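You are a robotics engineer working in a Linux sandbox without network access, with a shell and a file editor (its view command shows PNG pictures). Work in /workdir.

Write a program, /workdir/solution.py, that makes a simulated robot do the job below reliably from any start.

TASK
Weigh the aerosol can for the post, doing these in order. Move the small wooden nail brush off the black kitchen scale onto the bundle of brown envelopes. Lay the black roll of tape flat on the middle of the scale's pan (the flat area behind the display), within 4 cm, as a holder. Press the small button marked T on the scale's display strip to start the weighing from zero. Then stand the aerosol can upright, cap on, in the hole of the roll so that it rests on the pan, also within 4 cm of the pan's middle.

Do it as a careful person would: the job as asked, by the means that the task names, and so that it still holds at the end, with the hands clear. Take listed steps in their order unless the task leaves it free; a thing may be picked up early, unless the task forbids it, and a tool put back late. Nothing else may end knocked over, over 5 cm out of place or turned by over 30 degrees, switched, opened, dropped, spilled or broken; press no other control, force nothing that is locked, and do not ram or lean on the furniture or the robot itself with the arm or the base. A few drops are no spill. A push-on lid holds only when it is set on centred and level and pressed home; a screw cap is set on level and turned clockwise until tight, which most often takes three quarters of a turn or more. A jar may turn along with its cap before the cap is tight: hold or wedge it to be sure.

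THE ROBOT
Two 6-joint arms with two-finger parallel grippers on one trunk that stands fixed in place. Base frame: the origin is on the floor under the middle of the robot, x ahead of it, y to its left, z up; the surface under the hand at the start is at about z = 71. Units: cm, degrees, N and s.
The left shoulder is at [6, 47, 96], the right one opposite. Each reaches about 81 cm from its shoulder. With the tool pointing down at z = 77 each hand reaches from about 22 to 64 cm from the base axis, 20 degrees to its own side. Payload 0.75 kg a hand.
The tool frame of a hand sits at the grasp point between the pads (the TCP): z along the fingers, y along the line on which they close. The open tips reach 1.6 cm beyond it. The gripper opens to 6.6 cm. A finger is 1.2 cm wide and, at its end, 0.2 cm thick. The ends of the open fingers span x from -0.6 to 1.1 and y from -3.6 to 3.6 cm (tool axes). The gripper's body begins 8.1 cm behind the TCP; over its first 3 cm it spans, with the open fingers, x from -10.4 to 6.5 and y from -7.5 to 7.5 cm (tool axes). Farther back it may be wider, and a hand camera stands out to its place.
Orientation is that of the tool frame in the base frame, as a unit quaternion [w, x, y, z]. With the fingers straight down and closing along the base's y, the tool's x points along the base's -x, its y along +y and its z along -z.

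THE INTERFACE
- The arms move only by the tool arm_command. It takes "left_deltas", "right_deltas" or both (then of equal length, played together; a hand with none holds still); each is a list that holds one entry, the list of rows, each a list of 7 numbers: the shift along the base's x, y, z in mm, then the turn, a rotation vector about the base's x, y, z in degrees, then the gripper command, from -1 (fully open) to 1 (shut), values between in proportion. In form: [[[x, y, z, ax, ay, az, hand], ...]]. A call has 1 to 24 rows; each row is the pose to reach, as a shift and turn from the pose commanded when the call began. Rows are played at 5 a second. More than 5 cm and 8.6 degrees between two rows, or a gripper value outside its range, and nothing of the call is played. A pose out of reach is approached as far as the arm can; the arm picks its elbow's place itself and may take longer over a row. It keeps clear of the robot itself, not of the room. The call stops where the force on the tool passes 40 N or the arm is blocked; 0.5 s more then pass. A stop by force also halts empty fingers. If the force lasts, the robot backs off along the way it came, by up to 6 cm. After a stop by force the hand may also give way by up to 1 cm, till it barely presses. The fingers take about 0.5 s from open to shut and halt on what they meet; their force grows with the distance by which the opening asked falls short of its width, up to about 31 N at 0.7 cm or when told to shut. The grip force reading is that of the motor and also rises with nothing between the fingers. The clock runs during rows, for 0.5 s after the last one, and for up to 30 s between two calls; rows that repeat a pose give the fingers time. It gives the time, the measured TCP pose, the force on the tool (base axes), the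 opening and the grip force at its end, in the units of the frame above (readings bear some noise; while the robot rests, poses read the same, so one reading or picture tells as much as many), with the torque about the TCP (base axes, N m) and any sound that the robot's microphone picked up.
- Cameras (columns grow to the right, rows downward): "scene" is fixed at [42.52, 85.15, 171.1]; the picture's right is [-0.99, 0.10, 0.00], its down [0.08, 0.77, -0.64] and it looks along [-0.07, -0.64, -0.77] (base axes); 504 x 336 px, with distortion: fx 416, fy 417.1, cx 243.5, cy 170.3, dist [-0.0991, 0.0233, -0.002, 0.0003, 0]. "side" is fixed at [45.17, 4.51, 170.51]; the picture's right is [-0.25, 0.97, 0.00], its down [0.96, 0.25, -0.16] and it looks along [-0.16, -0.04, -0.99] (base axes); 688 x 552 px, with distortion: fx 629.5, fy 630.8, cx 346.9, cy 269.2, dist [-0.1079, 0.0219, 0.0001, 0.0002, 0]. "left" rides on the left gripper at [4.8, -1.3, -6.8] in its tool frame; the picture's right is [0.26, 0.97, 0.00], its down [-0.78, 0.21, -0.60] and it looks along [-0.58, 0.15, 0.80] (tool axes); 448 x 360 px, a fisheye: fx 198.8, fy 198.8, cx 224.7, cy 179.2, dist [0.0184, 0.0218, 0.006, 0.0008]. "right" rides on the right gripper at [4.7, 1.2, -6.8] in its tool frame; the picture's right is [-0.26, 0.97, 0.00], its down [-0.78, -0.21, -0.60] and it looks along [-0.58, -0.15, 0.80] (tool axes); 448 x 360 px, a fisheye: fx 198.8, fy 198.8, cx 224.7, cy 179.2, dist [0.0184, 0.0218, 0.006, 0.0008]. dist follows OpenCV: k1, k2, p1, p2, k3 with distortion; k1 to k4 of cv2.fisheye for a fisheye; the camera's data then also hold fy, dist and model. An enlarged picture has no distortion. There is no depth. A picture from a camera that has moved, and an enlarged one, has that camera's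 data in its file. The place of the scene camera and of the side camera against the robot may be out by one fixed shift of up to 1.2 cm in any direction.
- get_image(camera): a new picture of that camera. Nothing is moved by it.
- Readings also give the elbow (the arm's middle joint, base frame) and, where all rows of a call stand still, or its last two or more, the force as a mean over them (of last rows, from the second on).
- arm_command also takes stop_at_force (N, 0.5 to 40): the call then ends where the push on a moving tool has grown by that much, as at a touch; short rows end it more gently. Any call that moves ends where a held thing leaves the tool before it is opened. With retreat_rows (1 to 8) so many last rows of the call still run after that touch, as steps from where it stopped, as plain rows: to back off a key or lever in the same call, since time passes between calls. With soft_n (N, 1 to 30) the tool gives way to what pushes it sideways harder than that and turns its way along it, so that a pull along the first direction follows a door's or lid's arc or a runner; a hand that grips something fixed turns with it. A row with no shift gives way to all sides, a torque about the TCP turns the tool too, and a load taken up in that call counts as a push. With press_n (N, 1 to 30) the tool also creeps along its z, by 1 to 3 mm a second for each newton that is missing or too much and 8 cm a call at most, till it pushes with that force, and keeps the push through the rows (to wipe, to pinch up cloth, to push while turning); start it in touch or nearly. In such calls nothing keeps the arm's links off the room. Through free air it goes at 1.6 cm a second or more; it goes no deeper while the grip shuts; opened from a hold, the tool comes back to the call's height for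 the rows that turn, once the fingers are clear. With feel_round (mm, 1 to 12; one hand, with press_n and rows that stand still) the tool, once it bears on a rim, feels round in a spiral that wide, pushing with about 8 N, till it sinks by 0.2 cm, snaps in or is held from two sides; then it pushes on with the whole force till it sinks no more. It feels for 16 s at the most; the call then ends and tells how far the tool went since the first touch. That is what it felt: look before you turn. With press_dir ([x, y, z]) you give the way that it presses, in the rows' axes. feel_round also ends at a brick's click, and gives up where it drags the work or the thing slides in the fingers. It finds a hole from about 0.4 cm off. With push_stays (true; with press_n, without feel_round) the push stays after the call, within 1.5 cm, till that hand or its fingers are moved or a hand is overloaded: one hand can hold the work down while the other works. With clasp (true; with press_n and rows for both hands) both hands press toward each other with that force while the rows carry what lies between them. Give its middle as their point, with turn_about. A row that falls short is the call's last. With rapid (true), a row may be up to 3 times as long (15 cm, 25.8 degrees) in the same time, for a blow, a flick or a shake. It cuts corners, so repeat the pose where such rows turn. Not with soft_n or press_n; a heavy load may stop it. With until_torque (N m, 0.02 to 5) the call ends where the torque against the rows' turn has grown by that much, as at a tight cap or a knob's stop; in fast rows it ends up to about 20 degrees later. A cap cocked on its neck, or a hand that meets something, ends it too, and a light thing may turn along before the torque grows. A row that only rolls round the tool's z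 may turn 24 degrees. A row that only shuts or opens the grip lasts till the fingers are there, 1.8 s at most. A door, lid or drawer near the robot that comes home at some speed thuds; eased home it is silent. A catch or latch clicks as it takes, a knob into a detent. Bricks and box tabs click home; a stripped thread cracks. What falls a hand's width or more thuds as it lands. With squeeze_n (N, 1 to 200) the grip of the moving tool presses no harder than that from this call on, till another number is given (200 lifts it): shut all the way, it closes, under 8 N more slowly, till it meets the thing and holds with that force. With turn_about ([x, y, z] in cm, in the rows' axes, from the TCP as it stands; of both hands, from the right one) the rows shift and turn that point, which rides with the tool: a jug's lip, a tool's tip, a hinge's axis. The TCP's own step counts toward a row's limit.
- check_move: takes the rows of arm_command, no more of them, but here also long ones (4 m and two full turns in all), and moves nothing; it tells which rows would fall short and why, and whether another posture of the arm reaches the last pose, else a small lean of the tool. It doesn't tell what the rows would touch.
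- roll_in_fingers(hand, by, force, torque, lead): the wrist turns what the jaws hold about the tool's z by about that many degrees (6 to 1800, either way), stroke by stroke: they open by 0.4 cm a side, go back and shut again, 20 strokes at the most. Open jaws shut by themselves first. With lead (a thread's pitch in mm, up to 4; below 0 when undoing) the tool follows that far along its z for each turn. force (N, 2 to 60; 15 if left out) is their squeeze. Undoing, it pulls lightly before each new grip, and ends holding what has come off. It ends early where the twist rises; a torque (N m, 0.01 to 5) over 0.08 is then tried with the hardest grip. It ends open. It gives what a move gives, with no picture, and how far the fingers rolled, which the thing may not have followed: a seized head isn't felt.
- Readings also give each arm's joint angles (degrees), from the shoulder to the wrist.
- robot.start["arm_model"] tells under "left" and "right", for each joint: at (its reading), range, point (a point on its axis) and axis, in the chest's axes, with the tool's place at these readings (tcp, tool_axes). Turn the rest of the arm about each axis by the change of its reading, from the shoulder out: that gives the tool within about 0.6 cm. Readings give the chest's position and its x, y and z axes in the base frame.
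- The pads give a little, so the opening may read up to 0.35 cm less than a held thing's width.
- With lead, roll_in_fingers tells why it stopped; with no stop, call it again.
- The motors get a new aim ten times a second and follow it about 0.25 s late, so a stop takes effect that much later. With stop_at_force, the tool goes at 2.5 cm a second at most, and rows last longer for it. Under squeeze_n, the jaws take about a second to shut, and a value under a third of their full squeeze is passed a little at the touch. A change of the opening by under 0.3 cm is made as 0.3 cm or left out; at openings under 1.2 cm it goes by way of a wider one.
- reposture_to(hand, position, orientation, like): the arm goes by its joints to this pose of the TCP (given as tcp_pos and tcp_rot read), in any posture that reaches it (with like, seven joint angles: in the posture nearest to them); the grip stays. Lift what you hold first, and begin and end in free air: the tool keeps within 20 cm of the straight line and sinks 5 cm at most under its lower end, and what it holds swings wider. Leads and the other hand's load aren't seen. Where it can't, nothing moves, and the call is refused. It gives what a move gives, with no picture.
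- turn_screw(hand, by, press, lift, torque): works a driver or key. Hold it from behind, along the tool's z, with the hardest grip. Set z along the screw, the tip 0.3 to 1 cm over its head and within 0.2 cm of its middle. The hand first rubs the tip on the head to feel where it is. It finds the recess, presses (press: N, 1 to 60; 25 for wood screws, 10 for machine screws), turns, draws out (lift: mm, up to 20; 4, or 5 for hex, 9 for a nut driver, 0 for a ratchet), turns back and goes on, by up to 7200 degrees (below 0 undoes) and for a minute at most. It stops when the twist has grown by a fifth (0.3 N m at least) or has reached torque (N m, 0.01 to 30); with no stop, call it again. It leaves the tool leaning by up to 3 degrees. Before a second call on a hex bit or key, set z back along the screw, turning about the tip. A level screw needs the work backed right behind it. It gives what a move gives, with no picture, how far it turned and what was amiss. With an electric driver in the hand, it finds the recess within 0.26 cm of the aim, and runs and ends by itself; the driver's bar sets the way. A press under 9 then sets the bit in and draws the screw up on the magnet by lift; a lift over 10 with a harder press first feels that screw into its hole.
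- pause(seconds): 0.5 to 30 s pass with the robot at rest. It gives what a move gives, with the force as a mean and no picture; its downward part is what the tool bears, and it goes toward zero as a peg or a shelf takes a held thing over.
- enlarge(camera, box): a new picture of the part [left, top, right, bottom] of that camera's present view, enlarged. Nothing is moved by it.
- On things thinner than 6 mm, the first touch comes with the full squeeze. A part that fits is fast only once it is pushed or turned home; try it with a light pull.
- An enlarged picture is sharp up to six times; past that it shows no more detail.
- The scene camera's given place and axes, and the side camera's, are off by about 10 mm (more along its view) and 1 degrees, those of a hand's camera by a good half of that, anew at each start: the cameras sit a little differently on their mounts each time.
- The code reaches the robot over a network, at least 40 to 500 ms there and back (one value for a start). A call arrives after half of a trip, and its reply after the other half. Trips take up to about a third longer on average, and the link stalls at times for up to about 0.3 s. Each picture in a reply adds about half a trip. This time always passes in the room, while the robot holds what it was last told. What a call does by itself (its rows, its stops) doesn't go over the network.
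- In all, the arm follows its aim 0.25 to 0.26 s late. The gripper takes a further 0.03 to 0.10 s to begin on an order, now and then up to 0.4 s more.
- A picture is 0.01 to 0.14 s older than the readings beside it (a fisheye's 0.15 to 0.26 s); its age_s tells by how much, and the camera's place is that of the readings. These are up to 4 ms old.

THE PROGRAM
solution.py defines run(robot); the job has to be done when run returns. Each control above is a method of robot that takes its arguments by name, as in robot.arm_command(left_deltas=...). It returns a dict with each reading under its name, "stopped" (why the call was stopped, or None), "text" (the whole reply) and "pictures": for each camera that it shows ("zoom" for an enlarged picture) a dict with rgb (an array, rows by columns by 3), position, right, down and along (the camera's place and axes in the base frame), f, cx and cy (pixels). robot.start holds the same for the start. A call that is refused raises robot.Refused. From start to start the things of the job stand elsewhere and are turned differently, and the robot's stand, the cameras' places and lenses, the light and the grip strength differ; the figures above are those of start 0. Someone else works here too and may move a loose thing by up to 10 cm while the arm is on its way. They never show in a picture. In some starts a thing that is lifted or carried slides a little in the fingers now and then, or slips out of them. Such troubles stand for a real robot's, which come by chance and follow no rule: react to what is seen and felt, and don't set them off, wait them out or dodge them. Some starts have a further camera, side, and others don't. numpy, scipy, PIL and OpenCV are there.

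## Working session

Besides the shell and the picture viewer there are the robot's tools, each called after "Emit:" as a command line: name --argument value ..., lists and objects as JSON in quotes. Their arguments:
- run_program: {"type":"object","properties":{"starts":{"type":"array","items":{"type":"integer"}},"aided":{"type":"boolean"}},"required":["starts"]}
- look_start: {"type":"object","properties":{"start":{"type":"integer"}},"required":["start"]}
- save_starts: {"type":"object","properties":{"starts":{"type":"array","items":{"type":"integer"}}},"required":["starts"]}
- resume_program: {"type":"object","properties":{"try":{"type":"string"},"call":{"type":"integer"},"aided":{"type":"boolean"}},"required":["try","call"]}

Start 0 reads:
t: 0.0
left_tcp_pos: [27.81, 8.28, 105.71]
left_tcp_rot: [-0.004, 0.001, 1.0, 0.005]
left_contact_force: [-0.6, 0.0, 1.1]
left_torque: [0.05, -0.01, 0.03]
left_opening: 6.6
left_finger_force: 0.0
left_joint angles: [60.6, 17.8, 0.0, 66.5, 0.0, 96.4, 60.5]
left_elbow: [13.29, 34.09, 122.69]
right_tcp_pos: [35.7, -21.78, 97.68]
right_tcp_rot: [-0.004, 0.0, 1.0, -0.005]
right_contact_force: [0.0, -0.5, -0.5]
right_torque: [0.04, 0.01, -0.02]
right_opening: 6.6
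right_finger_force: 0.1
right_joint angles: [40.4, 8.1, 0.0, 95.8, 0.0, 76.9, 40.3]
right_elbow: [13.71, -40.42, 124.89]
chest position: [0.01, 0.01, 95.99]
chest axes: [[1.0, -0.0002, 0.0], [0.0002, 1.0, 0.0], [0.0, 0.0, 1.0]]
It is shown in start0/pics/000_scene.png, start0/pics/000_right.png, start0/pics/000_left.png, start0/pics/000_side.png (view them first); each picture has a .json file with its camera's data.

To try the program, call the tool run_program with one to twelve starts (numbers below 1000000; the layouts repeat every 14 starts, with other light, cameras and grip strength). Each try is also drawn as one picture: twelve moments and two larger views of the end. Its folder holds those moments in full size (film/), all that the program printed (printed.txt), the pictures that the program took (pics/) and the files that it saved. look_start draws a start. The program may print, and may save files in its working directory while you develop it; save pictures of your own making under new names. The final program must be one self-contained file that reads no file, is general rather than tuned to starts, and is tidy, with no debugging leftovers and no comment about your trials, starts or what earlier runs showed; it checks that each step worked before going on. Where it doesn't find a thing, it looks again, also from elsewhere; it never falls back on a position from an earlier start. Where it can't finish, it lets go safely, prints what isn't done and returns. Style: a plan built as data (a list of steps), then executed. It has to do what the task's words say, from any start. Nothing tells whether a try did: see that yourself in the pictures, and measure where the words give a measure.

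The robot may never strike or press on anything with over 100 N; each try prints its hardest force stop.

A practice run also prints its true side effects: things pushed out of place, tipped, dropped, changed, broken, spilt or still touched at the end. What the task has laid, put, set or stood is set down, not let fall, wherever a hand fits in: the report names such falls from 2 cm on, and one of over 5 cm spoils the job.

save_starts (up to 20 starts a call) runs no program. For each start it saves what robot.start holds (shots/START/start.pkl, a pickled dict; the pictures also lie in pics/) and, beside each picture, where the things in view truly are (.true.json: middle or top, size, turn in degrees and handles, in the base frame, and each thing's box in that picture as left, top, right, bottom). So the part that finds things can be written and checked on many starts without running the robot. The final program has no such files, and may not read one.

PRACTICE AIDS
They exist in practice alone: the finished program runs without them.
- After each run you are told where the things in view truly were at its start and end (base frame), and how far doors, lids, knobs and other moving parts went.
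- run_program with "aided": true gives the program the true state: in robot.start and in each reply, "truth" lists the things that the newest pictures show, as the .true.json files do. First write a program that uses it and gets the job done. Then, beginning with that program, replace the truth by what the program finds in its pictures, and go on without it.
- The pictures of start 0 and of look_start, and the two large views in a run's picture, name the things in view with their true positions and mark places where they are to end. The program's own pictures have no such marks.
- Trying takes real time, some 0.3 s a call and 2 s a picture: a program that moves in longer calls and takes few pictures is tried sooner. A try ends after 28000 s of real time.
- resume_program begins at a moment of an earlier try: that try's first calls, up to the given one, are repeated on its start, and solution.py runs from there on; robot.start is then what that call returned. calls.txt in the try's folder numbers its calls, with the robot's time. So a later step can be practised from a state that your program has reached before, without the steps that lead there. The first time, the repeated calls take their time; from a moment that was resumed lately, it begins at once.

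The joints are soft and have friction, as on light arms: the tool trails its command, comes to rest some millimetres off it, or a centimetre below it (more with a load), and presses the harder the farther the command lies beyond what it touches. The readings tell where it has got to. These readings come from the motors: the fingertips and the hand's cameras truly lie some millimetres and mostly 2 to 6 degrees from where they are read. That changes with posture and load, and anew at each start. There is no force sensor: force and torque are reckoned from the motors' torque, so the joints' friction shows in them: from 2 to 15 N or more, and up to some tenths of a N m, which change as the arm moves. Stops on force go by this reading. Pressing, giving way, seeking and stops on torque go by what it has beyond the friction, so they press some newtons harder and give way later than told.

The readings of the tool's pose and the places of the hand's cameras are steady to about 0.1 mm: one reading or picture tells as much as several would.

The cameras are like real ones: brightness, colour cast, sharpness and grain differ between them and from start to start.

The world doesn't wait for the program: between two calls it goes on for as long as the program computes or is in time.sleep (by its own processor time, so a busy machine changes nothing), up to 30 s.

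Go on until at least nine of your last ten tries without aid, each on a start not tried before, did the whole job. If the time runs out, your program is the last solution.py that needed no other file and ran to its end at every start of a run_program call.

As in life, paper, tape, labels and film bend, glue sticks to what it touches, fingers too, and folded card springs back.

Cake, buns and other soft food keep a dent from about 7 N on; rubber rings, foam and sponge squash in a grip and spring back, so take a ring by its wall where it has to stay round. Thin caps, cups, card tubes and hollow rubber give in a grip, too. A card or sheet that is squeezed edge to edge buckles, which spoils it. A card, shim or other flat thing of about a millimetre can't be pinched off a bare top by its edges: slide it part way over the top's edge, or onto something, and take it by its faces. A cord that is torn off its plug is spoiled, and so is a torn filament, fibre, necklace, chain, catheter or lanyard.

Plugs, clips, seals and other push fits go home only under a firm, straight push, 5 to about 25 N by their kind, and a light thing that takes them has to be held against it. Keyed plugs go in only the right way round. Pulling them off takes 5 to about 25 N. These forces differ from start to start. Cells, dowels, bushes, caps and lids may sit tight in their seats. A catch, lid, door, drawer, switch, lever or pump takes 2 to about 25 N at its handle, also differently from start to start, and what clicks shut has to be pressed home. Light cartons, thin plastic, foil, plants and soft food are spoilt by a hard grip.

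```bash
cd /workdir; ls -laR . | head -60; nproc; free -g; python3 -c "import cv2, numpy, scipy; print(cv2.__version__, numpy.__version__, scipy.__version__)"; pip list 2>/dev/null
```

```text
.:
total 16
drwxr-xr-x  4 agent agent 4096 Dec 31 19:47 .
drwxr-xr-x 22 root  root  4096 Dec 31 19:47 ..
drwxr-xr-x  2 agent agent 4096 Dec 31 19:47 pics
drwxr-xr-x  3 agent agent 4096 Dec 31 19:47 start0

./pics:
total 8
drwxr-xr-x 2 agent agent 4096 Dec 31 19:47 .
drwxr-xr-x 4 agent agent 4096 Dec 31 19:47 ..

./start0:
total 12
drwxr-xr-x 3 agent agent 4096 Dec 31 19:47 .
drwxr-xr-x 4 agent agent 4096 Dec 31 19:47 ..
drwxr-xr-x 2 agent agent 4096 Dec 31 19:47 pics

./start0/pics:
total 1160
drwxr-xr-x 2 agent agent   4096 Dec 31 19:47 .
drwxr-xr-x 3 agent agent   4096 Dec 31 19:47 ..
-rw-r--r-- 1 agent agent    265 Jan  1  1970 000_left.json
-rw-r--r-- 1 agent agent 192630 Jan  1  1970 000_left.png
-rw-r--r-- 1 agent agent    273 Jan  1  1970 000_right.json
-rw-r--r-- 1 agent agent 211648 Jan  1  1970 000_right.png
-rw-r--r-- 1 agent agent    273 Jan  1  1970 000_scene.json
-rw-r--r-- 1 agent agent 258368 Jan  1  1970 000_scene.png
-rw-r--r-- 1 agent agent    273 Jan  1  1970 000_side.json
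-rw-r--r-- 1 agent agent 491005 Jan  1  1970 000_side.png
2
               total        used        free      shared  buff/cache   available
Mem:               3           0           3           0           0           3
Swap:              0           0           0
4.12.0 2.3.5 1.16.1
```

View /workdir/start0/pics/000_scene.png

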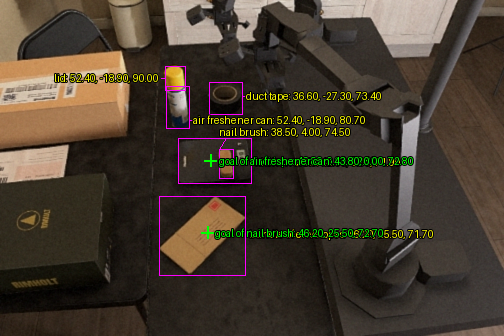

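View /workdir/start0/pics/000_side.png

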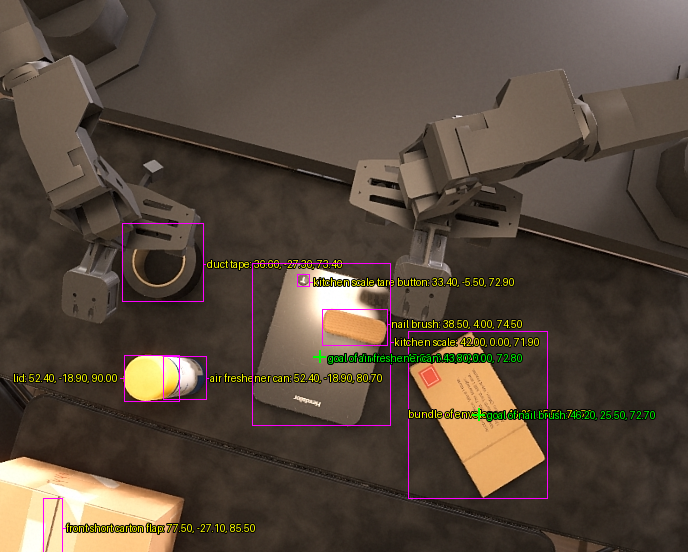

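View /workdir/start0/pics/000_left.png

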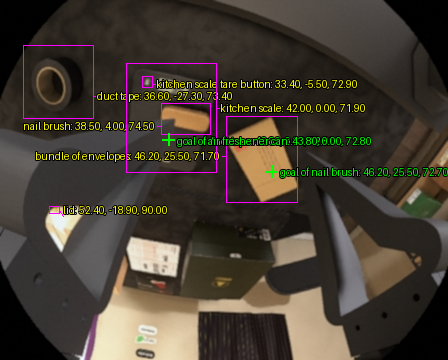

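View /workdir/start0/pics/000_right.png

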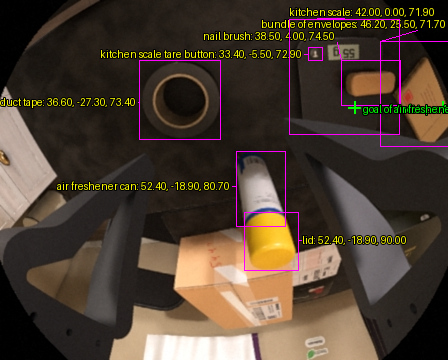

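Emit:
save_starts --starts '[0,1,2,3,4,5,6,7,8,9,10,11,12,13,14,15,16,17,18,19]'

```text
shots/0: start.pkl, pics/000_scene.true.json, pics/000_right.true.json, pics/000_left.true.json, pics/000_side.true.json
shots/1: start.pkl, pics/000_scene.true.json, pics/000_right.true.json, pics/000_left.true.json, pics/000_side.true.json
shots/2: start.pkl, pics/000_scene.true.json, pics/000_right.true.json, pics/000_left.true.json, pics/000_side.true.json
shots/3: start.pkl, pics/000_scene.true.json, pics/000_right.true.json, pics/000_left.true.json, pics/000_side.true.json
shots/4: start.pkl, pics/000_scene.true.json, pics/000_right.true.json, pics/000_left.true.json, pics/000_side.true.json
shots/5: start.pkl, pics/000_scene.true.json, pics/000_right.true.json, pics/000_left.true.json, pics/000_side.true.json
shots/6: start.pkl, pics/000_scene.true.json, pics/000_right.true.json, pics/000_left.true.json, pics/000_side.true.json
shots/7: start.pkl, pics/000_scene.true.json, pics/000_right.true.json, pics/000_left.true.json, pics/000_side.true.json
shots/8: start.pkl, pics/000_scene.true.json, pics/000_right.true.json, pics/000_left.true.json, pics/000_side.true.json
shots/9: start.pkl, pics/000_scene.true.json, pics/000_right.true.json, pics/000_left.true.json, pics/000_side.true.json
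shots/10: start.pkl, pics/000_scene.true.json, pics/000_right.true.json, pics/000_left.true.json, pics/000_side.true.json
shots/11: start.pkl, pics/000_scene.true.json, pics/000_right.true.json, pics/000_left.true.json, pics/000_side.true.json
shots/12: start.pkl, pics/000_scene.true.json, pics/000_right.true.json, pics/000_left.true.json, pics/000_side.true.json
shots/13: start.pkl, pics/000_scene.true.json, pics/000_right.true.json, pics/000_left.true.json, pics/000_side.true.json
shots/14: start.pkl, pics/000_scene.true.json, pics/000_right.true.json, pics/000_left.true.json, pics/000_side.true.json
shots/15: start.pkl, pics/000_scene.true.json, pics/000_right.true.json, pics/000_left.true.json, pics/000_side.true.json
shots/16: start.pkl, pics/000_scene.true.json, pics/000_right.true.json, pics/000_left.true.json, pics/000_side.true.json
shots/17: start.pkl, pics/000_scene.true.json, pics/000_right.true.json, pics/000_left.true.json, pics/000_side.true.json
shots/18: start.pkl, pics/000_scene.true.json, pics/000_right.true.json, pics/000_left.true.json, pics/000_side.true.json
shots/19: start.pkl, pics/000_scene.true.json, pics/000_right.true.json, pics/000_left.true.json, pics/000_side.true.json
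```

```bash
cd /workdir; cat start0/pics/*.json
```

```text
{"position": [23.21, 6.9, 112.62], "right": [-0.256, 0.9666, 0.0139], "down": [0.779, 0.1978, 0.595], "along": [0.5724, 0.1631, -0.8036], "f": 198.8, "cx": 224.7, "cy": 179.2, "fy": 198.8, "dist": [0.0184, 0.0218, 0.006, 0.0008], "model": "fisheye", "age_s": 0.215}{"position": [30.81, -20.48, 104.47], "right": [0.2538, 0.9672, -0.0099], "down": [0.7814, -0.1989, 0.5915], "along": [0.5702, -0.1578, -0.8062], "f": 198.8, "cx": 224.7, "cy": 179.2, "fy": 198.8, "dist": [0.0184, 0.0218, 0.006, 0.0008], "model": "fisheye", "age_s": 0.207}{"position": [42.52, 85.15, 171.1], "right": [-0.9946, 0.1036, 0.0], "down": [0.0797, 0.7654, -0.6386], "along": [-0.0662, -0.6352, -0.7695], "f": 416.0, "cx": 243.5, "cy": 170.3, "fy": 417.1, "dist": [-0.0991, 0.0233, -0.002, 0.0003, 0], "model": "radial", "age_s": 0.033}{"position": [45.17, 4.51, 170.51], "right": [-0.2506, 0.9681, 0.0], "down": [0.9552, 0.2472, -0.1625], "along": [-0.1573, -0.0407, -0.9867], "f": 629.5, "cx": 346.9, "cy": 269.2, "fy": 630.8, "dist": [-0.1079, 0.0219, 0.0001, 0.0002, 0], "model": "radial", "age_s": 0.041}
```

```bash
cd /workdir; ls shots/0 shots/0/pics; cat shots/0/pics/000_scene.true.json; echo; python3 -c "
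import pickle
s=pickle.load(open('shots/0/start.pkl','rb'))
for k,v in s.items():
    if k=='pictures':
        for c,p in v.items(): print(c,{a:(b if a!='rgb' else b.shape) for a,b in p.items()})
    else: print(k,repr(v))
"
```

```text
shots/0:
pics
start.pkl

shots/0/pics:
000_left.json
000_left.png
000_left.true.json
000_right.json
000_right.png
000_right.true.json
000_scene.json
000_scene.png
000_scene.true.json
000_side.json
000_side.png
000_side.true.json
{"time_s": 0.0, "things": [{"name": "nail brush", "centre": [38.5, 4.0, 74.5], "size": [9.5, 3.6, 3.4], "yaw": -89.0, "tilt": 0, "foot_top_z": [72.8, 76.2], "box": [219, 149, 233, 178]}, {"name": "bundle of envelopes", "centre": [46.2, 25.5, 71.7], "size": [22.4, 11.4, 1.4], "yaw": -135.0, "tilt": 0, "foot_top_z": [71.0, 72.4], "box": [159, 196, 245, 275]}, {"name": "duct tape", "centre": [36.6, -27.3, 73.4], "size": [11.5, 11.5, 4.8], "yaw": -4.0, "tilt": 0, "foot_top_z": [71.0, 75.8], "box": [209, 82, 242, 114]}, {"name": "kitchen scale pan", "top": [43.8, 0.0, 72.8], "size": [14.6, 14.0], "yaw": -90.0}, {"name": "kitchen scale tare button", "centre": [33.4, -5.5, 72.9], "handles": [[33.4, -5.5, 73.1]], "moves": "slides", "axis": [0.0, 0.0, -1.0], "now": -0.0, "shut_open": [0.0, 0.2]}, {"name": "air freshener can", "centre": [52.4, -18.9, 80.7], "size": [5.7, 5.7, 19.5], "yaw": 127.0, "tilt": 0, "foot_top_z": [71.0, 90.5], "box": [166, 86, 189, 128]}, {"name": "lid", "centre": [52.4, -18.9, 90.0], "size": [5.7, 5.7, 5.2], "yaw": 127.0, "tilt": 0, "foot_top_z": [87.4, 92.6], "box": [165, 66, 185, 90]}, {"name": "kitchen scale", "centre": [42.0, 0.0, 71.9], "size": [17.0, 22.0, 1.8], "yaw": -90.0, "tilt": 0, "foot_top_z": [71.0, 72.8], "box": [178, 138, 251, 183]}, {"name": "front short carton flap", "centre": [77.5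, -27.1, 85.5], "handles": [[83.7, -26.8, 85.5]], "moves": "turns", "axis": [0.05, -1.0, 0.0], "pivot": [71.1, -27.4, 85.5], "now": -0.0, "shut_open": [0.0, 160.0]}]}
stopped None
text 't: 0.0\nleft_tcp_pos: [27.81, 8.28, 105.71]\nleft_tcp_rot: [-0.004, 0.001, 1.0, 0.005]\nleft_contact_force: [-0.6, 0.0, 1.1]\nleft_torque: [0.05, -0.01, 0.03]\nleft_opening: 6.6\nleft_finger_force: 0.0\nleft_joint angles: [60.6, 17.8, 0.0, 66.5, 0.0, 96.4, 60.5]\nleft_elbow: [13.29, 34.09, 122.69]\nright_tcp_pos: [35.7, -21.78, 97.68]\nright_tcp_rot: [-0.004, 0.0, 1.0, -0.005]\nright_contact_force: [0.0, -0.5, -0.5]\nright_torque: [0.04, 0.01, -0.02]\nright_opening: 6.6\nright_finger_force: 0.1\nright_joint angles: [40.4, 8.1, 0.0, 95.8, 0.0, 76.9, 40.3]\nright_elbow: [13.71, -40.42, 124.89]\nchest position: [0.01, 0.01, 95.99]\nchest axes: [[1.0, -0.0002, 0.0], [0.0002, 1.0, 0.0], [0.0, 0.0, 1.0]]'
t 0.0
left_tcp_pos [27.81, 8.28, 105.71]
left_tcp_rot [-0.004, 0.001, 1.0, 0.005]
left_contact_force [-0.6, 0.0, 1.1]
left_torque [0.05, -0.01, 0.03]
left_opening 6.6
left_finger_force 0.0
left_joint angles [60.6, 17.8, 0.0, 66.5, 0.0, 96.4, 60.5]
left_elbow [13.29, 34.09, 122.69]
right_tcp_pos [35.7, -21.78, 97.68]
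right_tcp_rot [-0.004, 0.0, 1.0, -0.005]
right_contact_force [0.0, -0.5, -0.5]
right_torque [0.04, 0.01, -0.02]
right_opening 6.6
right_finger_force 0.1
right_joint angles [40.4, 8.1, 0.0, 95.8, 0.0, 76.9, 40.3]
right_elbow [13.71, -40.42, 124.89]
chest position [0.01, 0.01, 95.99]
chest axes [[1.0, -0.0002, 0.0], [0.0002, 1.0, 0.0], [0.0, 0.0, 1.0]]
scene {'position': array([ 42.52,  85.15, 171.1 ]), 'right': array([-0.9946,  0.1036,  0.    ]), 'down': array([ 0.0797,  0.7654, -0.6386]), 'along': array([-0.0662, -0.6352, -0.7695]), 'f': 416.0, 'cx': 243.5, 'cy': 170.3, 'fy': 417.1, 'dist': array([-0.0991,  0.0233, -0.002 ,  0.0003,  0.    ]), 'model': 'radial', 'age_s': 0.033, 'rgb': (336, 504, 3)}
right {'position': array([ 30.81, -20.48, 104.47]), 'right': array([ 0.2538,  0.9672, -0.0099]), 'down': array([ 0.7814, -0.1989,  0.5915]), 'along': array([ 0.5702, -0.1578, -0.8062]), 'f': 198.8, 'cx': 224.7, 'cy': 179.2, 'fy': 198.8, 'dist': array([0.0184, 0.0218, 0.006 , 0.0008]), 'model': 'fisheye', 'age_s': 0.207, 'rgb': (360, 448, 3)}
left {'position': array([ 23.21,   6.9 , 112.62]), 'right': array([-0.256 ,  0.9666,  0.0139]), 'down': array([0.779 , 0.1978, 0.595 ]), 'along': array([ 0.5724,  0.1631, -0.8036]), 'f': 198.8, 'cx': 224.7, 'cy': 179.2, 'fy': 198.8, 'dist': array([0.0184, 0.0218, 0.006 , 0.0008]), 'model': 'fisheye', 'age_s': 0.215, 'rgb': (360, 448, 3)}
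side {'position': array([ 45.17,   4.51, 170.51]), 'right': array([-0.2506,  0.9681,  0.    ]), 'down': array([ 0.9552,  0.2472, -0.1625]), 'along': array([-0.1573, -0.0407, -0.9867]), 'f': 629.5, 'cx': 346.9, 'cy': 269.2, 'fy': 630.8, 'dist': array([-1.079e-01,  2.190e-02,  1.000e-04,  2.000e-04,  0.000e+00]), 'model': 'radial', 'age_s': 0.041, 'rgb': (552, 688, 3)}
arm_model {'left': {'at': [60.61, 17.84, 0.01, 66.53, 0.04, 96.38, 60.52], 'range': [[-175.0, 175.0], [-104.0, 70.0], [0.0, 0.0], [2.0, 178.0], [-175.0, 175.0], [-105.0, 126.0], [-175.0, 175.0]], 'point': [[6.0, 47.0, -4.8], [6.0, 47.0, 0.0], [6.0, 47.0, 0.0], [13.29, 34.06, 26.73], [23.06, 16.71, 28.7], [27.94, 8.04, 29.68], [27.87, 8.16, 19.21]], 'axis': [[0.0, 0.0, -1.0], [0.8713, 0.4908, 0.0], [0.0, 0.0, 0.0], [0.8713, 0.4908, 0.0], [-0.4884, 0.8671, -0.0982], [0.8713, 0.4907, -0.0007], [0.007, -0.011, 0.9999]], 'slides': [False, False, False, False, False, False, False], 'tcp': [27.81, 8.26, 9.71], 'tool_axes': [[-1.0, 0.0009, 0.0062], [0.0009, 0.9999, 0.011], [-0.0062, 0.011, -0.9999]]}, 'right': {'at': [40.38, 8.11, 0.0, 95.78, -0.04, 76.91, 40.29], 'range': [[-175.0, 175.0], [-104.0, 70.0], [0.0, 0.0], [2.0, 178.0], [-175.0, 175.0], [-105.0, 126.0], [-175.0, 175.0]], 'point': [[6.0, -47.0, -4.81], [6.0, -47.0, 0.0], [6.0, -47.0, 0.0], [13.72, -40.44, 28.86], [28.51, -27.86, 24.05], [35.9, -21.57, 21.65], [35.79, -21.67, 11.18]], 'axis': [[0.0, 0.0, 1.0], [-0.6479, 0.7618, 0.0], [0.0, 0.0, 0.0], [-0.6479, 0.7618, 0.0], [0.7394, 0.6289, -0.2402], [-0.648, 0.7617, -0.0006], [-0.0103, -0.0096, -0.9999]], 'slides': [False, False, False, False, False, False, False], 'tcp': [35.7, -21.76, 1.68], 'tool_axes': [[-1.0, -0.0009, 0.0095], [-0.001, 1.0, -0.0096], [-0.0095, -0.0096, -0.9999]]}}
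```

```bash
cd /workdir; mkdir -p dev view; cat > dev/summ.py <<'E'
import pickle,json,glob,sys,os
import numpy as np
for i in sorted(int(x) for x in os.listdir('shots')):
    s=pickle.load(open(f'shots/{i}/start.pkl','rb'))
    T={}
    for f in glob.glob(f'shots/{i}/pics/*.true.json'):
        for t in json.load(open(f))['things']: T[t['name']]=t
    print('==',i,list(s['pictures']),'L',s['left_tcp_pos'],'R',s['right_tcp_pos'],'chest',s['chest position'], 'scene',s['pictures']['scene']['position'], s['pictures']['scene']['rgb'].shape, 'side', s['pictures'].get('side',{}).get('position'))
    for n,t in T.items():
        print('   ',n,t.get('centre',t.get('top')),t.get('size'),t.get('yaw'),t.get('foot_top_z'))
E
python3 dev/summ.py
```

```text
== 0 ['scene', 'right', 'left', 'side'] L [27.81, 8.28, 105.71] R [35.7, -21.78, 97.68] chest [0.01, 0.01, 95.99] scene [ 42.52  85.15 171.1 ] (336, 504, 3) side [ 45.17   4.51 170.51]
    nail brush [38.5, 4.0, 74.5] [9.5, 3.6, 3.4] -89.0 [72.8, 76.2]
    bundle of envelopes [46.2, 25.5, 71.7] [22.4, 11.4, 1.4] -135.0 [71.0, 72.4]
    duct tape [36.6, -27.3, 73.4] [11.5, 11.5, 4.8] -4.0 [71.0, 75.8]
    kitchen scale pan [43.8, 0.0, 72.8] [14.6, 14.0] -90.0 None
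    kitchen scale tare button [33.4, -5.5, 72.9] None None None
    air freshener can [52.4, -18.9, 80.7] [5.7, 5.7, 19.5] 127.0 [71.0, 90.5]
    lid [52.4, -18.9, 90.0] [5.7, 5.7, 5.2] 127.0 [87.4, 92.6]
    kitchen scale [42.0, 0.0, 71.9] [17.0, 22.0, 1.8] -90.0 [71.0, 72.8]
    front short carton flap [77.5, -27.1, 85.5] None None None
== 1 ['scene', 'right', 'left', 'side'] L [32.94, 13.1, 105.49] R [38.5, -16.23, 96.8] chest [0.01, -0.0, 96.02] scene [ -8.73 -32.48 162.37] (336, 504, 3) side [ 53.91  -5.74 174.17]
    nail brush [37.7, 5.4, 74.5] [9.5, 3.6, 3.4] -168.0 [72.8, 76.2]
    bundle of envelopes [40.1, 36.8, 71.7] [22.4, 11.4, 1.4] 77.0 [71.0, 72.4]
    duct tape [28.4, -30.7, 73.4] [11.5, 11.5, 4.8] 110.0 [71.0, 75.8]
    kitchen scale pan [38.8, 0.0, 72.8] [14.6, 14.0] -90.0 None
    kitchen scale tare button [28.4, -5.5, 72.9] None None None
    air freshener can [47.1, -24.1, 80.7] [5.7, 5.7, 19.5] -172.0 [71.0, 90.5]
    lid [47.1, -24.1, 90.0] [5.7, 5.7, 5.2] -172.0 [87.4, 92.6]
    kitchen scale [37.0, 0.0, 71.9] [17.0, 22.0, 1.8] -90.0 [71.0, 72.8]
    front short carton flap [72.5, -27.1, 85.5] None None None
== 2 ['scene', 'right', 'left', 'side'] L [40.05, 11.99, 96.88] R [41.81, -24.06, 99.78] chest [0.0, 0.01, 96.0] scene [ 76.85  42.42 150.67] (336, 504, 3) side [ 56.04 -25.57 166.39]
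    nail brush [43.5, -3.1, 74.5] [9.5, 3.6, 3.4] 95.0 [72.8, 76.2]
    bundle of envelopes [53.3, 22.5, 71.7] [22.4, 11.4, 1.4] -109.0 [71.0, 72.4]
    duct tape [41.4, -29.4, 73.4] [11.5, 11.5, 4.8] 97.0 [71.0, 75.8]
    kitchen scale pan [48.8, 0.0, 72.8] [14.6, 14.0] -90.0 None
    kitchen scale tare button [38.4, -5.5, 72.9] None None None
    air freshener can [69.4, -17.2, 80.7] [5.7, 5.7, 19.5] 128.0 [71.0, 90.5]
    kitchen scale [47.0, 0.0, 71.9] [17.0, 22.0, 1.8] -90.0 [71.0, 72.8]
    lid [69.4, -17.2, 90.0] [5.7, 5.7, 5.2] 128.0 [87.4, 92.6]
    front short carton flap [82.5, -27.1, 85.5] None None None
== 3 ['scene', 'right', 'left', 'side'] L [32.24, 14.65, 104.04] R [33.23, -12.26, 104.72] chest [0.01, -0.01, 96.0] scene [ 86.08 -26.47 152.97] (336, 504, 3) side [ 61.6   21.2  203.82]
    nail brush [47.3, 6.7, 74.5] [9.5, 3.6, 3.4] 18.0 [72.8, 76.2]
    bundle of envelopes [60.0, 30.1, 71.7] [22.4, 11.4, 1.4] 178.0 [71.0, 72.4]
    duct tape [39.5, -22.8, 73.4] [11.5, 11.5, 4.8] 126.0 [71.0, 75.8]
    kitchen scale pan [48.8, 5.0, 72.8] [14.6, 14.0] -90.0 None
    kitchen scale tare button [38.4, -0.5, 72.9] None None None
    air freshener can [62.7, -19.8, 80.7] [5.7, 5.7, 19.5] -17.0 [71.0, 90.5]
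    lid [62.7, -19.8, 90.0] [5.7, 5.7, 5.2] -17.0 [87.4, 92.6]
    kitchen scale [47.0, 5.0, 71.9] [17.0, 22.0, 1.8] -90.0 [71.0, 72.8]
== 4 ['scene', 'right', 'left', 'side'] L [36.95, 19.68, 101.88] R [38.44, -16.45, 95.27] chest [-0.01, -0.01, 96.0] scene [ 83.75   6.12 153.93] (336, 504, 3) side [  2.07  10.91 163.73]
    nail brush [38.8, 10.2, 74.5] [9.5, 3.6, 3.4] 14.0 [72.8, 76.2]
    bundle of envelopes [48.3, 31.0, 71.7] [22.4, 11.4, 1.4] -159.0 [71.0, 72.4]
    duct tape [33.6, -15.2, 73.4] [11.5, 11.5, 4.8] 30.0 [71.0, 75.8]
    kitchen scale pan [43.8, 5.0, 72.8] [14.6, 14.0] -90.0 None
    kitchen scale tare button [33.4, -0.5, 72.9] None None None
    air freshener can [56.4, -16.1, 80.7] [5.7, 5.7, 19.5] 44.0 [71.0, 90.5]
    lid [56.4, -16.1, 90.0] [5.7, 5.7, 5.2] 44.0 [87.4, 92.6]
    kitchen scale [42.0, 5.0, 71.9] [17.0, 22.0, 1.8] -90.0 [71.0, 72.8]
    front short carton flap [77.5, -22.1, 85.5] None None None
== 5 ['scene', 'right', 'left', 'side'] L [33.6, 11.19, 104.72] R [31.68, -15.87, 103.7] chest [0.0, 0.01, 96.01] scene [130.53  40.85 161.22] (336, 504, 3) side [ 59.24  23.74 173.02]
    nail brush [38.7, -6.6, 74.5] [9.5, 3.6, 3.4] 131.0 [72.8, 76.2]
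    bundle of envelopes [44.9, 33.4, 71.7] [22.4, 11.4, 1.4] 86.0 [71.0, 72.4]
    duct tape [33.6, -20.9, 73.4] [11.5, 11.5, 4.8] -95.0 [71.0, 75.8]
    kitchen scale pan [43.8, -5.0, 72.8] [14.6, 14.0] -90.0 None
    kitchen scale tare button [33.4, -10.5, 72.9] None None None
    air freshener can [60.5, -24.8, 80.7] [5.7, 5.7, 19.5] 2.0 [71.0, 90.5]
    lid [60.5, -24.8, 90.0] [5.7, 5.7, 5.2] 2.0 [87.4, 92.6]
    kitchen scale [42.0, -5.0, 71.9] [17.0, 22.0, 1.8] -90.0 [71.0, 72.8]
== 6 ['scene', 'right', 'left', 'side'] L [32.38, 14.45, 103.44] R [39.33, -14.06, 96.31] chest [0.01, 0.01, 96.0] scene [102.86  12.24 146.69] (336, 504, 3) side [ 48.93  24.6  170.2 ]
    nail brush [47.4, 9.7, 74.5] [9.5, 3.6, 3.4] -7.0 [72.8, 76.2]
    bundle of envelopes [63.2, 28.8, 71.7] [22.4, 11.4, 1.4] 59.0 [71.0, 72.4]
    duct tape [45.4, -16.5, 73.4] [11.5, 11.5, 4.8] 50.0 [71.0, 75.8]
    kitchen scale pan [48.8, 5.0, 72.8] [14.6, 14.0] -90.0 None
    kitchen scale tare button [38.4, -0.5, 72.9] None None None
    air freshener can [67.5, -17.7, 80.7] [5.7, 5.7, 19.5] 9.0 [71.0, 90.5]
    lid [67.5, -17.7, 90.0] [5.7, 5.7, 5.2] 9.0 [87.4, 92.6]
    kitchen scale [47.0, 5.0, 71.9] [17.0, 22.0, 1.8] -90.0 [71.0, 72.8]
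    front short carton flap [82.5, -22.1, 85.5] None None None
== 7 ['scene', 'right', 'left', 'side'] L [34.1, 9.53, 103.4] R [41.03, -25.91, 103.33] chest [0.01, 0.01, 96.0] scene [ 96.85 -38.3  129.51] (336, 504, 3) side [ 81.03  -5.21 196.4 ]
    nail brush [36.1, -2.3, 74.5] [9.5, 3.6, 3.4] -77.0 [72.8, 76.2]
    bundle of envelopes [49.7, 18.8, 71.7] [22.4, 11.4, 1.4] 23.0 [71.0, 72.4]
    duct tape [39.6, -25.2, 73.4] [11.5, 11.5, 4.8] 40.0 [71.0, 75.8]
    kitchen scale pan [43.8, -5.0, 72.8] [14.6, 14.0] -90.0 None
    kitchen scale tare button [33.4, -10.5, 72.9] None None None
    air freshener can [60.7, -25.3, 80.7] [5.7, 5.7, 19.5] 71.0 [71.0, 90.5]
    lid [60.7, -25.3, 90.0] [5.7, 5.7, 5.2] 71.0 [87.4, 92.6]
    kitchen scale [42.0, -5.0, 71.9] [17.0, 22.0, 1.8] -90.0 [71.0, 72.8]
    front short carton flap [77.5, -32.1, 85.5] None None None
== 8 ['scene', 'right', 'left', 'side'] L [33.17, 12.4, 101.32] R [37.3, -25.53, 97.76] chest [-0.0, 0.0, 96.0] scene [ 93.42 -71.86 170.21] (336, 504, 3) side [ 29.49 -13.24 206.25]
    nail brush [45.3, 1.2, 74.5] [9.5, 3.6, 3.4] -21.0 [72.8, 76.2]
    bundle of envelopes [57.8, 19.1, 71.7] [22.4, 11.4, 1.4] 177.0 [71.0, 72.4]
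    duct tape [35.1, -31.2, 73.4] [11.5, 11.5, 4.8] -15.0 [71.0, 75.8]
    kitchen scale pan [43.8, 0.0, 72.8] [14.6, 14.0] -90.0 None
    kitchen scale tare button [33.4, -5.5, 72.9] None None None
    air freshener can [46.5, -27.5, 80.7] [5.7, 5.7, 19.5] 0.0 [71.0, 90.5]
    lid [46.5, -27.5, 90.0] [5.7, 5.7, 5.2] 0.0 [87.4, 92.6]
    kitchen scale [42.0, 0.0, 71.9] [17.0, 22.0, 1.8] -90.0 [71.0, 72.8]
    front short carton flap [77.5, -27.1, 85.5] None None None
== 9 ['scene', 'right', 'left', 'side'] L [33.55, 11.33, 99.05] R [36.9, -19.59, 97.37] chest [0.02, 0.01, 96.0] scene [113.01   3.44 173.39] (336, 504, 3) side [ 36.46  12.01 205.76]
    nail brush [49.4, 0.6, 74.5] [9.5, 3.6, 3.4] 175.0 [72.8, 76.2]
    bundle of envelopes [41.3, 21.3, 71.7] [22.4, 11.4, 1.4] -56.0 [71.0, 72.4]
    duct tape [32.6, -22.1, 73.4] [11.5, 11.5, 4.8] -161.0 [71.0, 75.8]
    kitchen scale pan [43.8, -5.0, 72.8] [14.6, 14.0] -90.0 None
    kitchen scale tare button [33.4, -10.5, 72.9] None None None
    air freshener can [47.1, -31.0, 80.7] [5.7, 5.7, 19.5] 138.0 [71.0, 90.5]
    lid [47.1, -31.0, 90.0] [5.7, 5.7, 5.2] 138.0 [87.4, 92.6]
    kitchen scale [42.0, -5.0, 71.9] [17.0, 22.0, 1.8] -90.0 [71.0, 72.8]
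    front short carton flap [77.5, -32.1, 85.5] None None None
== 10 ['scene', 'right', 'left', 'side'] L [31.68, 15.85, 102.93] R [33.7, -10.75, 98.39] chest [0.02, -0.0, 95.99] scene [ 69.49  66.37 127.16] (336, 504, 3) side [ 55.83   4.43 167.04]
    nail brush [49.1, 9.3, 74.5] [9.5, 3.6, 3.4] 46.0 [72.8, 76.2]
    bundle of envelopes [48.0, 30.0, 71.7] [22.4, 11.4, 1.4] -166.0 [71.0, 72.4]
    duct tape [33.7, -21.2, 73.4] [11.5, 11.5, 4.8] 58.0 [71.0, 75.8]
    kitchen scale pan [43.8, 5.0, 72.8] [14.6, 14.0] -90.0 None
    kitchen scale tare button [33.4, -0.5, 72.9] None None None
    air freshener can [58.2, -3.6, 80.7] [5.7, 5.7, 19.5] -173.0 [71.0, 90.5]
    lid [58.2, -3.6, 90.0] [5.7, 5.7, 5.2] -173.0 [87.4, 92.6]
    kitchen scale [42.0, 5.0, 71.9] [17.0, 22.0, 1.8] -90.0 [71.0, 72.8]
== 11 ['scene', 'right', 'left', 'side'] L [34.45, 8.3, 101.17] R [38.98, -21.21, 101.11] chest [0.01, -0.0, 96.01] scene [-14.91 -34.35 148.65] (336, 504, 3) side [ 42.85  -0.32 176.48]
    nail brush [46.9, 0.3, 74.5] [9.5, 3.6, 3.4] 8.0 [72.8, 76.2]
    bundle of envelopes [48.4, 32.6, 71.7] [22.4, 11.4, 1.4] -124.0 [71.0, 72.4]
    duct tape [40.4, -29.3, 73.4] [11.5, 11.5, 4.8] -26.0 [71.0, 75.8]
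    kitchen scale pan [48.8, -5.0, 72.8] [14.6, 14.0] -90.0 None
    kitchen scale tare button [38.4, -10.5, 72.9] None None None
    air freshener can [55.4, -22.4, 80.7] [5.7, 5.7, 19.5] -36.0 [71.0, 90.5]
    lid [55.4, -22.4, 90.0] [5.7, 5.7, 5.2] -36.0 [87.4, 92.6]
    kitchen scale [47.0, -5.0, 71.9] [17.0, 22.0, 1.8] -90.0 [71.0, 72.8]
== 12 ['scene', 'right', 'left', 'side'] L [46.58, 27.29, 97.12] R [33.37, -11.67, 98.81] chest [-0.0, 0.0, 96.0] scene [ 69.96 -45.96 145.07] (336, 504, 3) side [  5.37  20.03 166.81]
    nail brush [36.0, 1.8, 74.5] [9.5, 3.6, 3.4] 129.0 [72.8, 76.2]
    bundle of envelopes [46.3, 32.3, 71.7] [22.4, 11.4, 1.4] 163.0 [71.0, 72.4]
    duct tape [31.4, -25.3, 73.4] [11.5, 11.5, 4.8] -47.0 [71.0, 75.8]
    kitchen scale pan [38.8, 5.0, 72.8] [14.6, 14.0] -90.0 None
    kitchen scale tare button [28.4, -0.5, 72.9] None None None
    air freshener can [58.2, -8.6, 80.7] [5.7, 5.7, 19.5] -10.0 [71.0, 90.5]
    lid [58.2, -8.6, 90.0] [5.7, 5.7, 5.2] -10.0 [87.4, 92.6]
    kitchen scale [37.0, 5.0, 71.9] [17.0, 22.0, 1.8] -90.0 [71.0, 72.8]
    shoe box lid [83.6, 29.4, 83.5] None None None
    front short carton flap [72.5, -22.1, 85.5] None None None
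    shoe box [83.5, 30.9, 77.4] [25.6, 34.4, 12.8] -88.0 [71.0, 83.8]
== 13 ['scene', 'right', 'left', 'side'] L [37.88, 17.61, 97.31] R [39.73, -12.85, 95.39] chest [0.0, -0.0, 95.99] scene [121.18 -38.82 161.95] (336, 504, 3) side [ 68.79  -0.47 165.93]
    nail brush [42.5, 2.6, 74.5] [9.5, 3.6, 3.4] 94.0 [72.8, 76.2]
    bundle of envelopes [59.0, 32.4, 71.7] [22.4, 11.4, 1.4] -12.0 [71.0, 72.4]
    duct tape [45.2, -20.4, 73.4] [11.5, 11.5, 4.8] -56.0 [71.0, 75.8]
    kitchen scale pan [48.8, 5.0, 72.8] [14.6, 14.0] -90.0 None
    kitchen scale tare button [38.4, -0.5, 72.9] None None None
    air freshener can [60.7, -18.3, 80.7] [5.7, 5.7, 19.5] -110.0 [71.0, 90.5]
    lid [60.7, -18.3, 90.0] [5.7, 5.7, 5.2] -110.0 [87.4, 92.6]
    kitchen scale [47.0, 5.0, 71.9] [17.0, 22.0, 1.8] -90.0 [71.0, 72.8]
    front short carton flap [82.5, -22.1, 85.5] None None None
== 14 ['scene', 'right', 'left', 'side'] L [40.39, 10.75, 95.55] R [36.76, -19.98, 102.11] chest [-0.01, 0.01, 96.01] scene [ 99.65 -69.5  153.86] (336, 504, 3) side [ 21.09  14.97 169.44]
    nail brush [38.5, 4.0, 74.5] [9.5, 3.6, 3.4] -89.0 [72.8, 76.2]
    bundle of envelopes [46.2, 25.5, 71.7] [22.4, 11.4, 1.4] -135.0 [71.0, 72.4]
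    duct tape [36.6, -27.3, 73.4] [11.5, 11.5, 4.8] -4.0 [71.0, 75.8]
    kitchen scale pan [43.8, 0.0, 72.8] [14.6, 14.0] -90.0 None
    kitchen scale tare button [33.4, -5.5, 72.9] None None None
    air freshener can [52.4, -18.9, 80.7] [5.7, 5.7, 19.5] 127.0 [71.0, 90.5]
    lid [52.4, -18.9, 90.0] [5.7, 5.7, 5.2] 127.0 [87.4, 92.6]
    kitchen scale [42.0, 0.0, 71.9] [17.0, 22.0, 1.8] -90.0 [71.0, 72.8]
    front short carton flap [77.5, -27.1, 85.5] None None None
== 15 ['scene', 'right', 'left', 'side'] L [38.85, 15.44, 95.72] R [31.01, -17.18, 105.9] chest [0.0, -0.0, 96.01] scene [ 93.53  15.57 148.41] (336, 504, 3) side [ 24.79  16.46 178.38]
    nail brush [37.7, 5.4, 74.5] [9.5, 3.6, 3.4] -168.0 [72.8, 76.2]
    bundle of envelopes [40.1, 36.8, 71.7] [22.4, 11.4, 1.4] 77.0 [71.0, 72.4]
    duct tape [28.4, -30.7, 73.4] [11.5, 11.5, 4.8] 110.0 [71.0, 75.8]
    kitchen scale pan [38.8, 0.0, 72.8] [14.6, 14.0] -90.0 None
    kitchen scale tare button [28.4, -5.5, 72.9] None None None
    air freshener can [47.1, -24.1, 80.7] [5.7, 5.7, 19.5] -172.0 [71.0, 90.5]
    lid [47.1, -24.1, 90.0] [5.7, 5.7, 5.2] -172.0 [87.4, 92.6]
    kitchen scale [37.0, 0.0, 71.9] [17.0, 22.0, 1.8] -90.0 [71.0, 72.8]
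== 16 ['scene', 'right', 'left', 'side'] L [32.84, 13.25, 103.41] R [41.99, -25.49, 99.55] chest [-0.01, -0.0, 96.01] scene [117.64  -0.67 179.74] (336, 504, 3) side [ 62.76  37.74 198.23]
    nail brush [43.5, -3.1, 74.5] [9.5, 3.6, 3.4] 95.0 [72.8, 76.2]
    bundle of envelopes [53.3, 22.5, 71.7] [22.4, 11.4, 1.4] -109.0 [71.0, 72.4]
    duct tape [41.4, -29.4, 73.4] [11.5, 11.5, 4.8] 97.0 [71.0, 75.8]
    kitchen scale pan [48.8, 0.0, 72.8] [14.6, 14.0] -90.0 None
    kitchen scale tare button [38.4, -5.5, 72.9] None None None
    air freshener can [69.4, -17.2, 80.7] [5.7, 5.7, 19.5] 128.0 [71.0, 90.5]
    lid [69.4, -17.2, 90.0] [5.7, 5.7, 5.2] 128.0 [87.4, 92.6]
    kitchen scale [47.0, 0.0, 71.9] [17.0, 22.0, 1.8] -90.0 [71.0, 72.8]
    front short carton flap [82.5, -27.1, 85.5] None None None
== 17 ['scene', 'right', 'left', 'side'] L [31.34, 16.57, 105.21] R [39.55, -13.51, 95.17] chest [-0.01, 0.0, 96.0] scene [ 76.5  -44.12 148.06] (336, 504, 3) side [ 60.13  23.57 167.21]
    nail brush [47.3, 6.7, 74.5] [9.5, 3.6, 3.4] 18.0 [72.8, 76.2]
    bundle of envelopes [60.0, 30.1, 71.7] [22.4, 11.4, 1.4] 178.0 [71.0, 72.4]
    duct tape [39.5, -22.8, 73.4] [11.5, 11.5, 4.8] 126.0 [71.0, 75.8]
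    kitchen scale pan [48.8, 5.0, 72.8] [14.6, 14.0] -90.0 None
    kitchen scale tare button [38.4, -0.5, 72.9] None None None
    air freshener can [62.7, -19.8, 80.7] [5.7, 5.7, 19.5] -17.0 [71.0, 90.5]
    lid [62.7, -19.8, 90.0] [5.7, 5.7, 5.2] -17.0 [87.4, 92.6]
    kitchen scale [47.0, 5.0, 71.9] [17.0, 22.0, 1.8] -90.0 [71.0, 72.8]
    front short carton flap [82.5, -22.1, 85.5] None None None
== 18 ['scene', 'right', 'left', 'side'] L [32.16, 14.91, 103.21] R [38.77, -15.62, 97.69] chest [0.01, -0.01, 96.0] scene [117.26 -21.35 165.26] (336, 504, 3) side [ 56.51  13.59 167.43]
    nail brush [38.8, 10.2, 74.5] [9.5, 3.6, 3.4] 14.0 [72.8, 76.2]
    bundle of envelopes [48.3, 31.0, 71.7] [22.4, 11.4, 1.4] -159.0 [71.0, 72.4]
    duct tape [33.6, -15.2, 73.4] [11.5, 11.5, 4.8] 30.0 [71.0, 75.8]
    kitchen scale pan [43.8, 5.0, 72.8] [14.6, 14.0] -90.0 None
    kitchen scale tare button [33.4, -0.5, 72.9] None None None
    air freshener can [56.4, -16.1, 80.7] [5.7, 5.7, 19.5] 44.0 [71.0, 90.5]
    lid [56.4, -16.1, 90.0] [5.7, 5.7, 5.2] 44.0 [87.4, 92.6]
    kitchen scale [42.0, 5.0, 71.9] [17.0, 22.0, 1.8] -90.0 [71.0, 72.8]
    front short carton flap [77.5, -22.1, 85.5] None None None
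== 19 ['scene', 'right', 'left', 'side'] L [39.08, 14.78, 96.74] R [41.31, -25.92, 96.02] chest [-0.02, -0.01, 95.99] scene [ 80.56  71.88 131.26] (336, 504, 3) side [ 22.95  30.58 173.7 ]
    nail brush [38.7, -6.6, 74.5] [9.5, 3.6, 3.4] 131.0 [72.8, 76.2]
    bundle of envelopes [44.9, 33.4, 71.7] [22.4, 11.4, 1.4] 87.0 [71.0, 72.4]
    duct tape [33.6, -20.9, 73.4] [11.5, 11.5, 4.8] -95.0 [71.0, 75.8]
    kitchen scale pan [43.8, -5.0, 72.8] [14.6, 14.0] -90.0 None
    kitchen scale tare button [33.4, -10.5, 72.9] None None None
    air freshener can [60.5, -24.8, 80.7] [5.7, 5.7, 19.5] 2.0 [71.0, 90.5]
    lid [60.5, -24.8, 90.0] [5.7, 5.7, 5.2] 2.0 [87.4, 92.6]
    kitchen scale [42.0, -5.0, 71.9] [17.0, 22.0, 1.8] -90.0 [71.0, 72.8]
```

```bash
cd /workdir; cat > dev/mont.py <<'E'
import pickle,sys,cv2,numpy as np
def mont(ims,cols,scale=1.0):
    h=max(i.shape[0] for i in ims); w=max(i.shape[1] for i in ims)
    rows=(len(ims)+cols-1)//cols
    M=np.zeros((rows*h,cols*w,3),np.uint8)
    for k,i in enumerate(ims):
        M[k//cols*h:k//cols*h+i.shape[0],k%cols*w:k%cols*w+i.shape[1]]=i
    if scale!=1: M=cv2.resize(M,None,fx=scale,fy=scale,interpolation=cv2.INTER_AREA if scale<1 else cv2.INTER_CUBIC)
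    return M
if __name__=='__main__':
    cam=sys.argv[1]; out=sys.argv[2]; cols=int(sys.argv[3]); ids=sys.argv[4:]
    ims=[]
    for i in ids:
        s=pickle.load(open(f'shots/{i}/start.pkl','rb'))
        if cam not in s['pictures']: continue
        im=s['pictures'][cam]['rgb'][:,:,::-1].copy()
        cv2.putText(im,i,(5,20),0,0.7,(0,255,0),2); ims.append(im)
    cv2.imwrite(out,mont(ims,cols))
E
python3 dev/mont.py scene view/a.png 3 0 1 2 3 4 5 6 7 8; python3 dev/mont.py scene view/b.png 3 9 10 11 12 13 14 15 16 17
```

```text
(no output)
```

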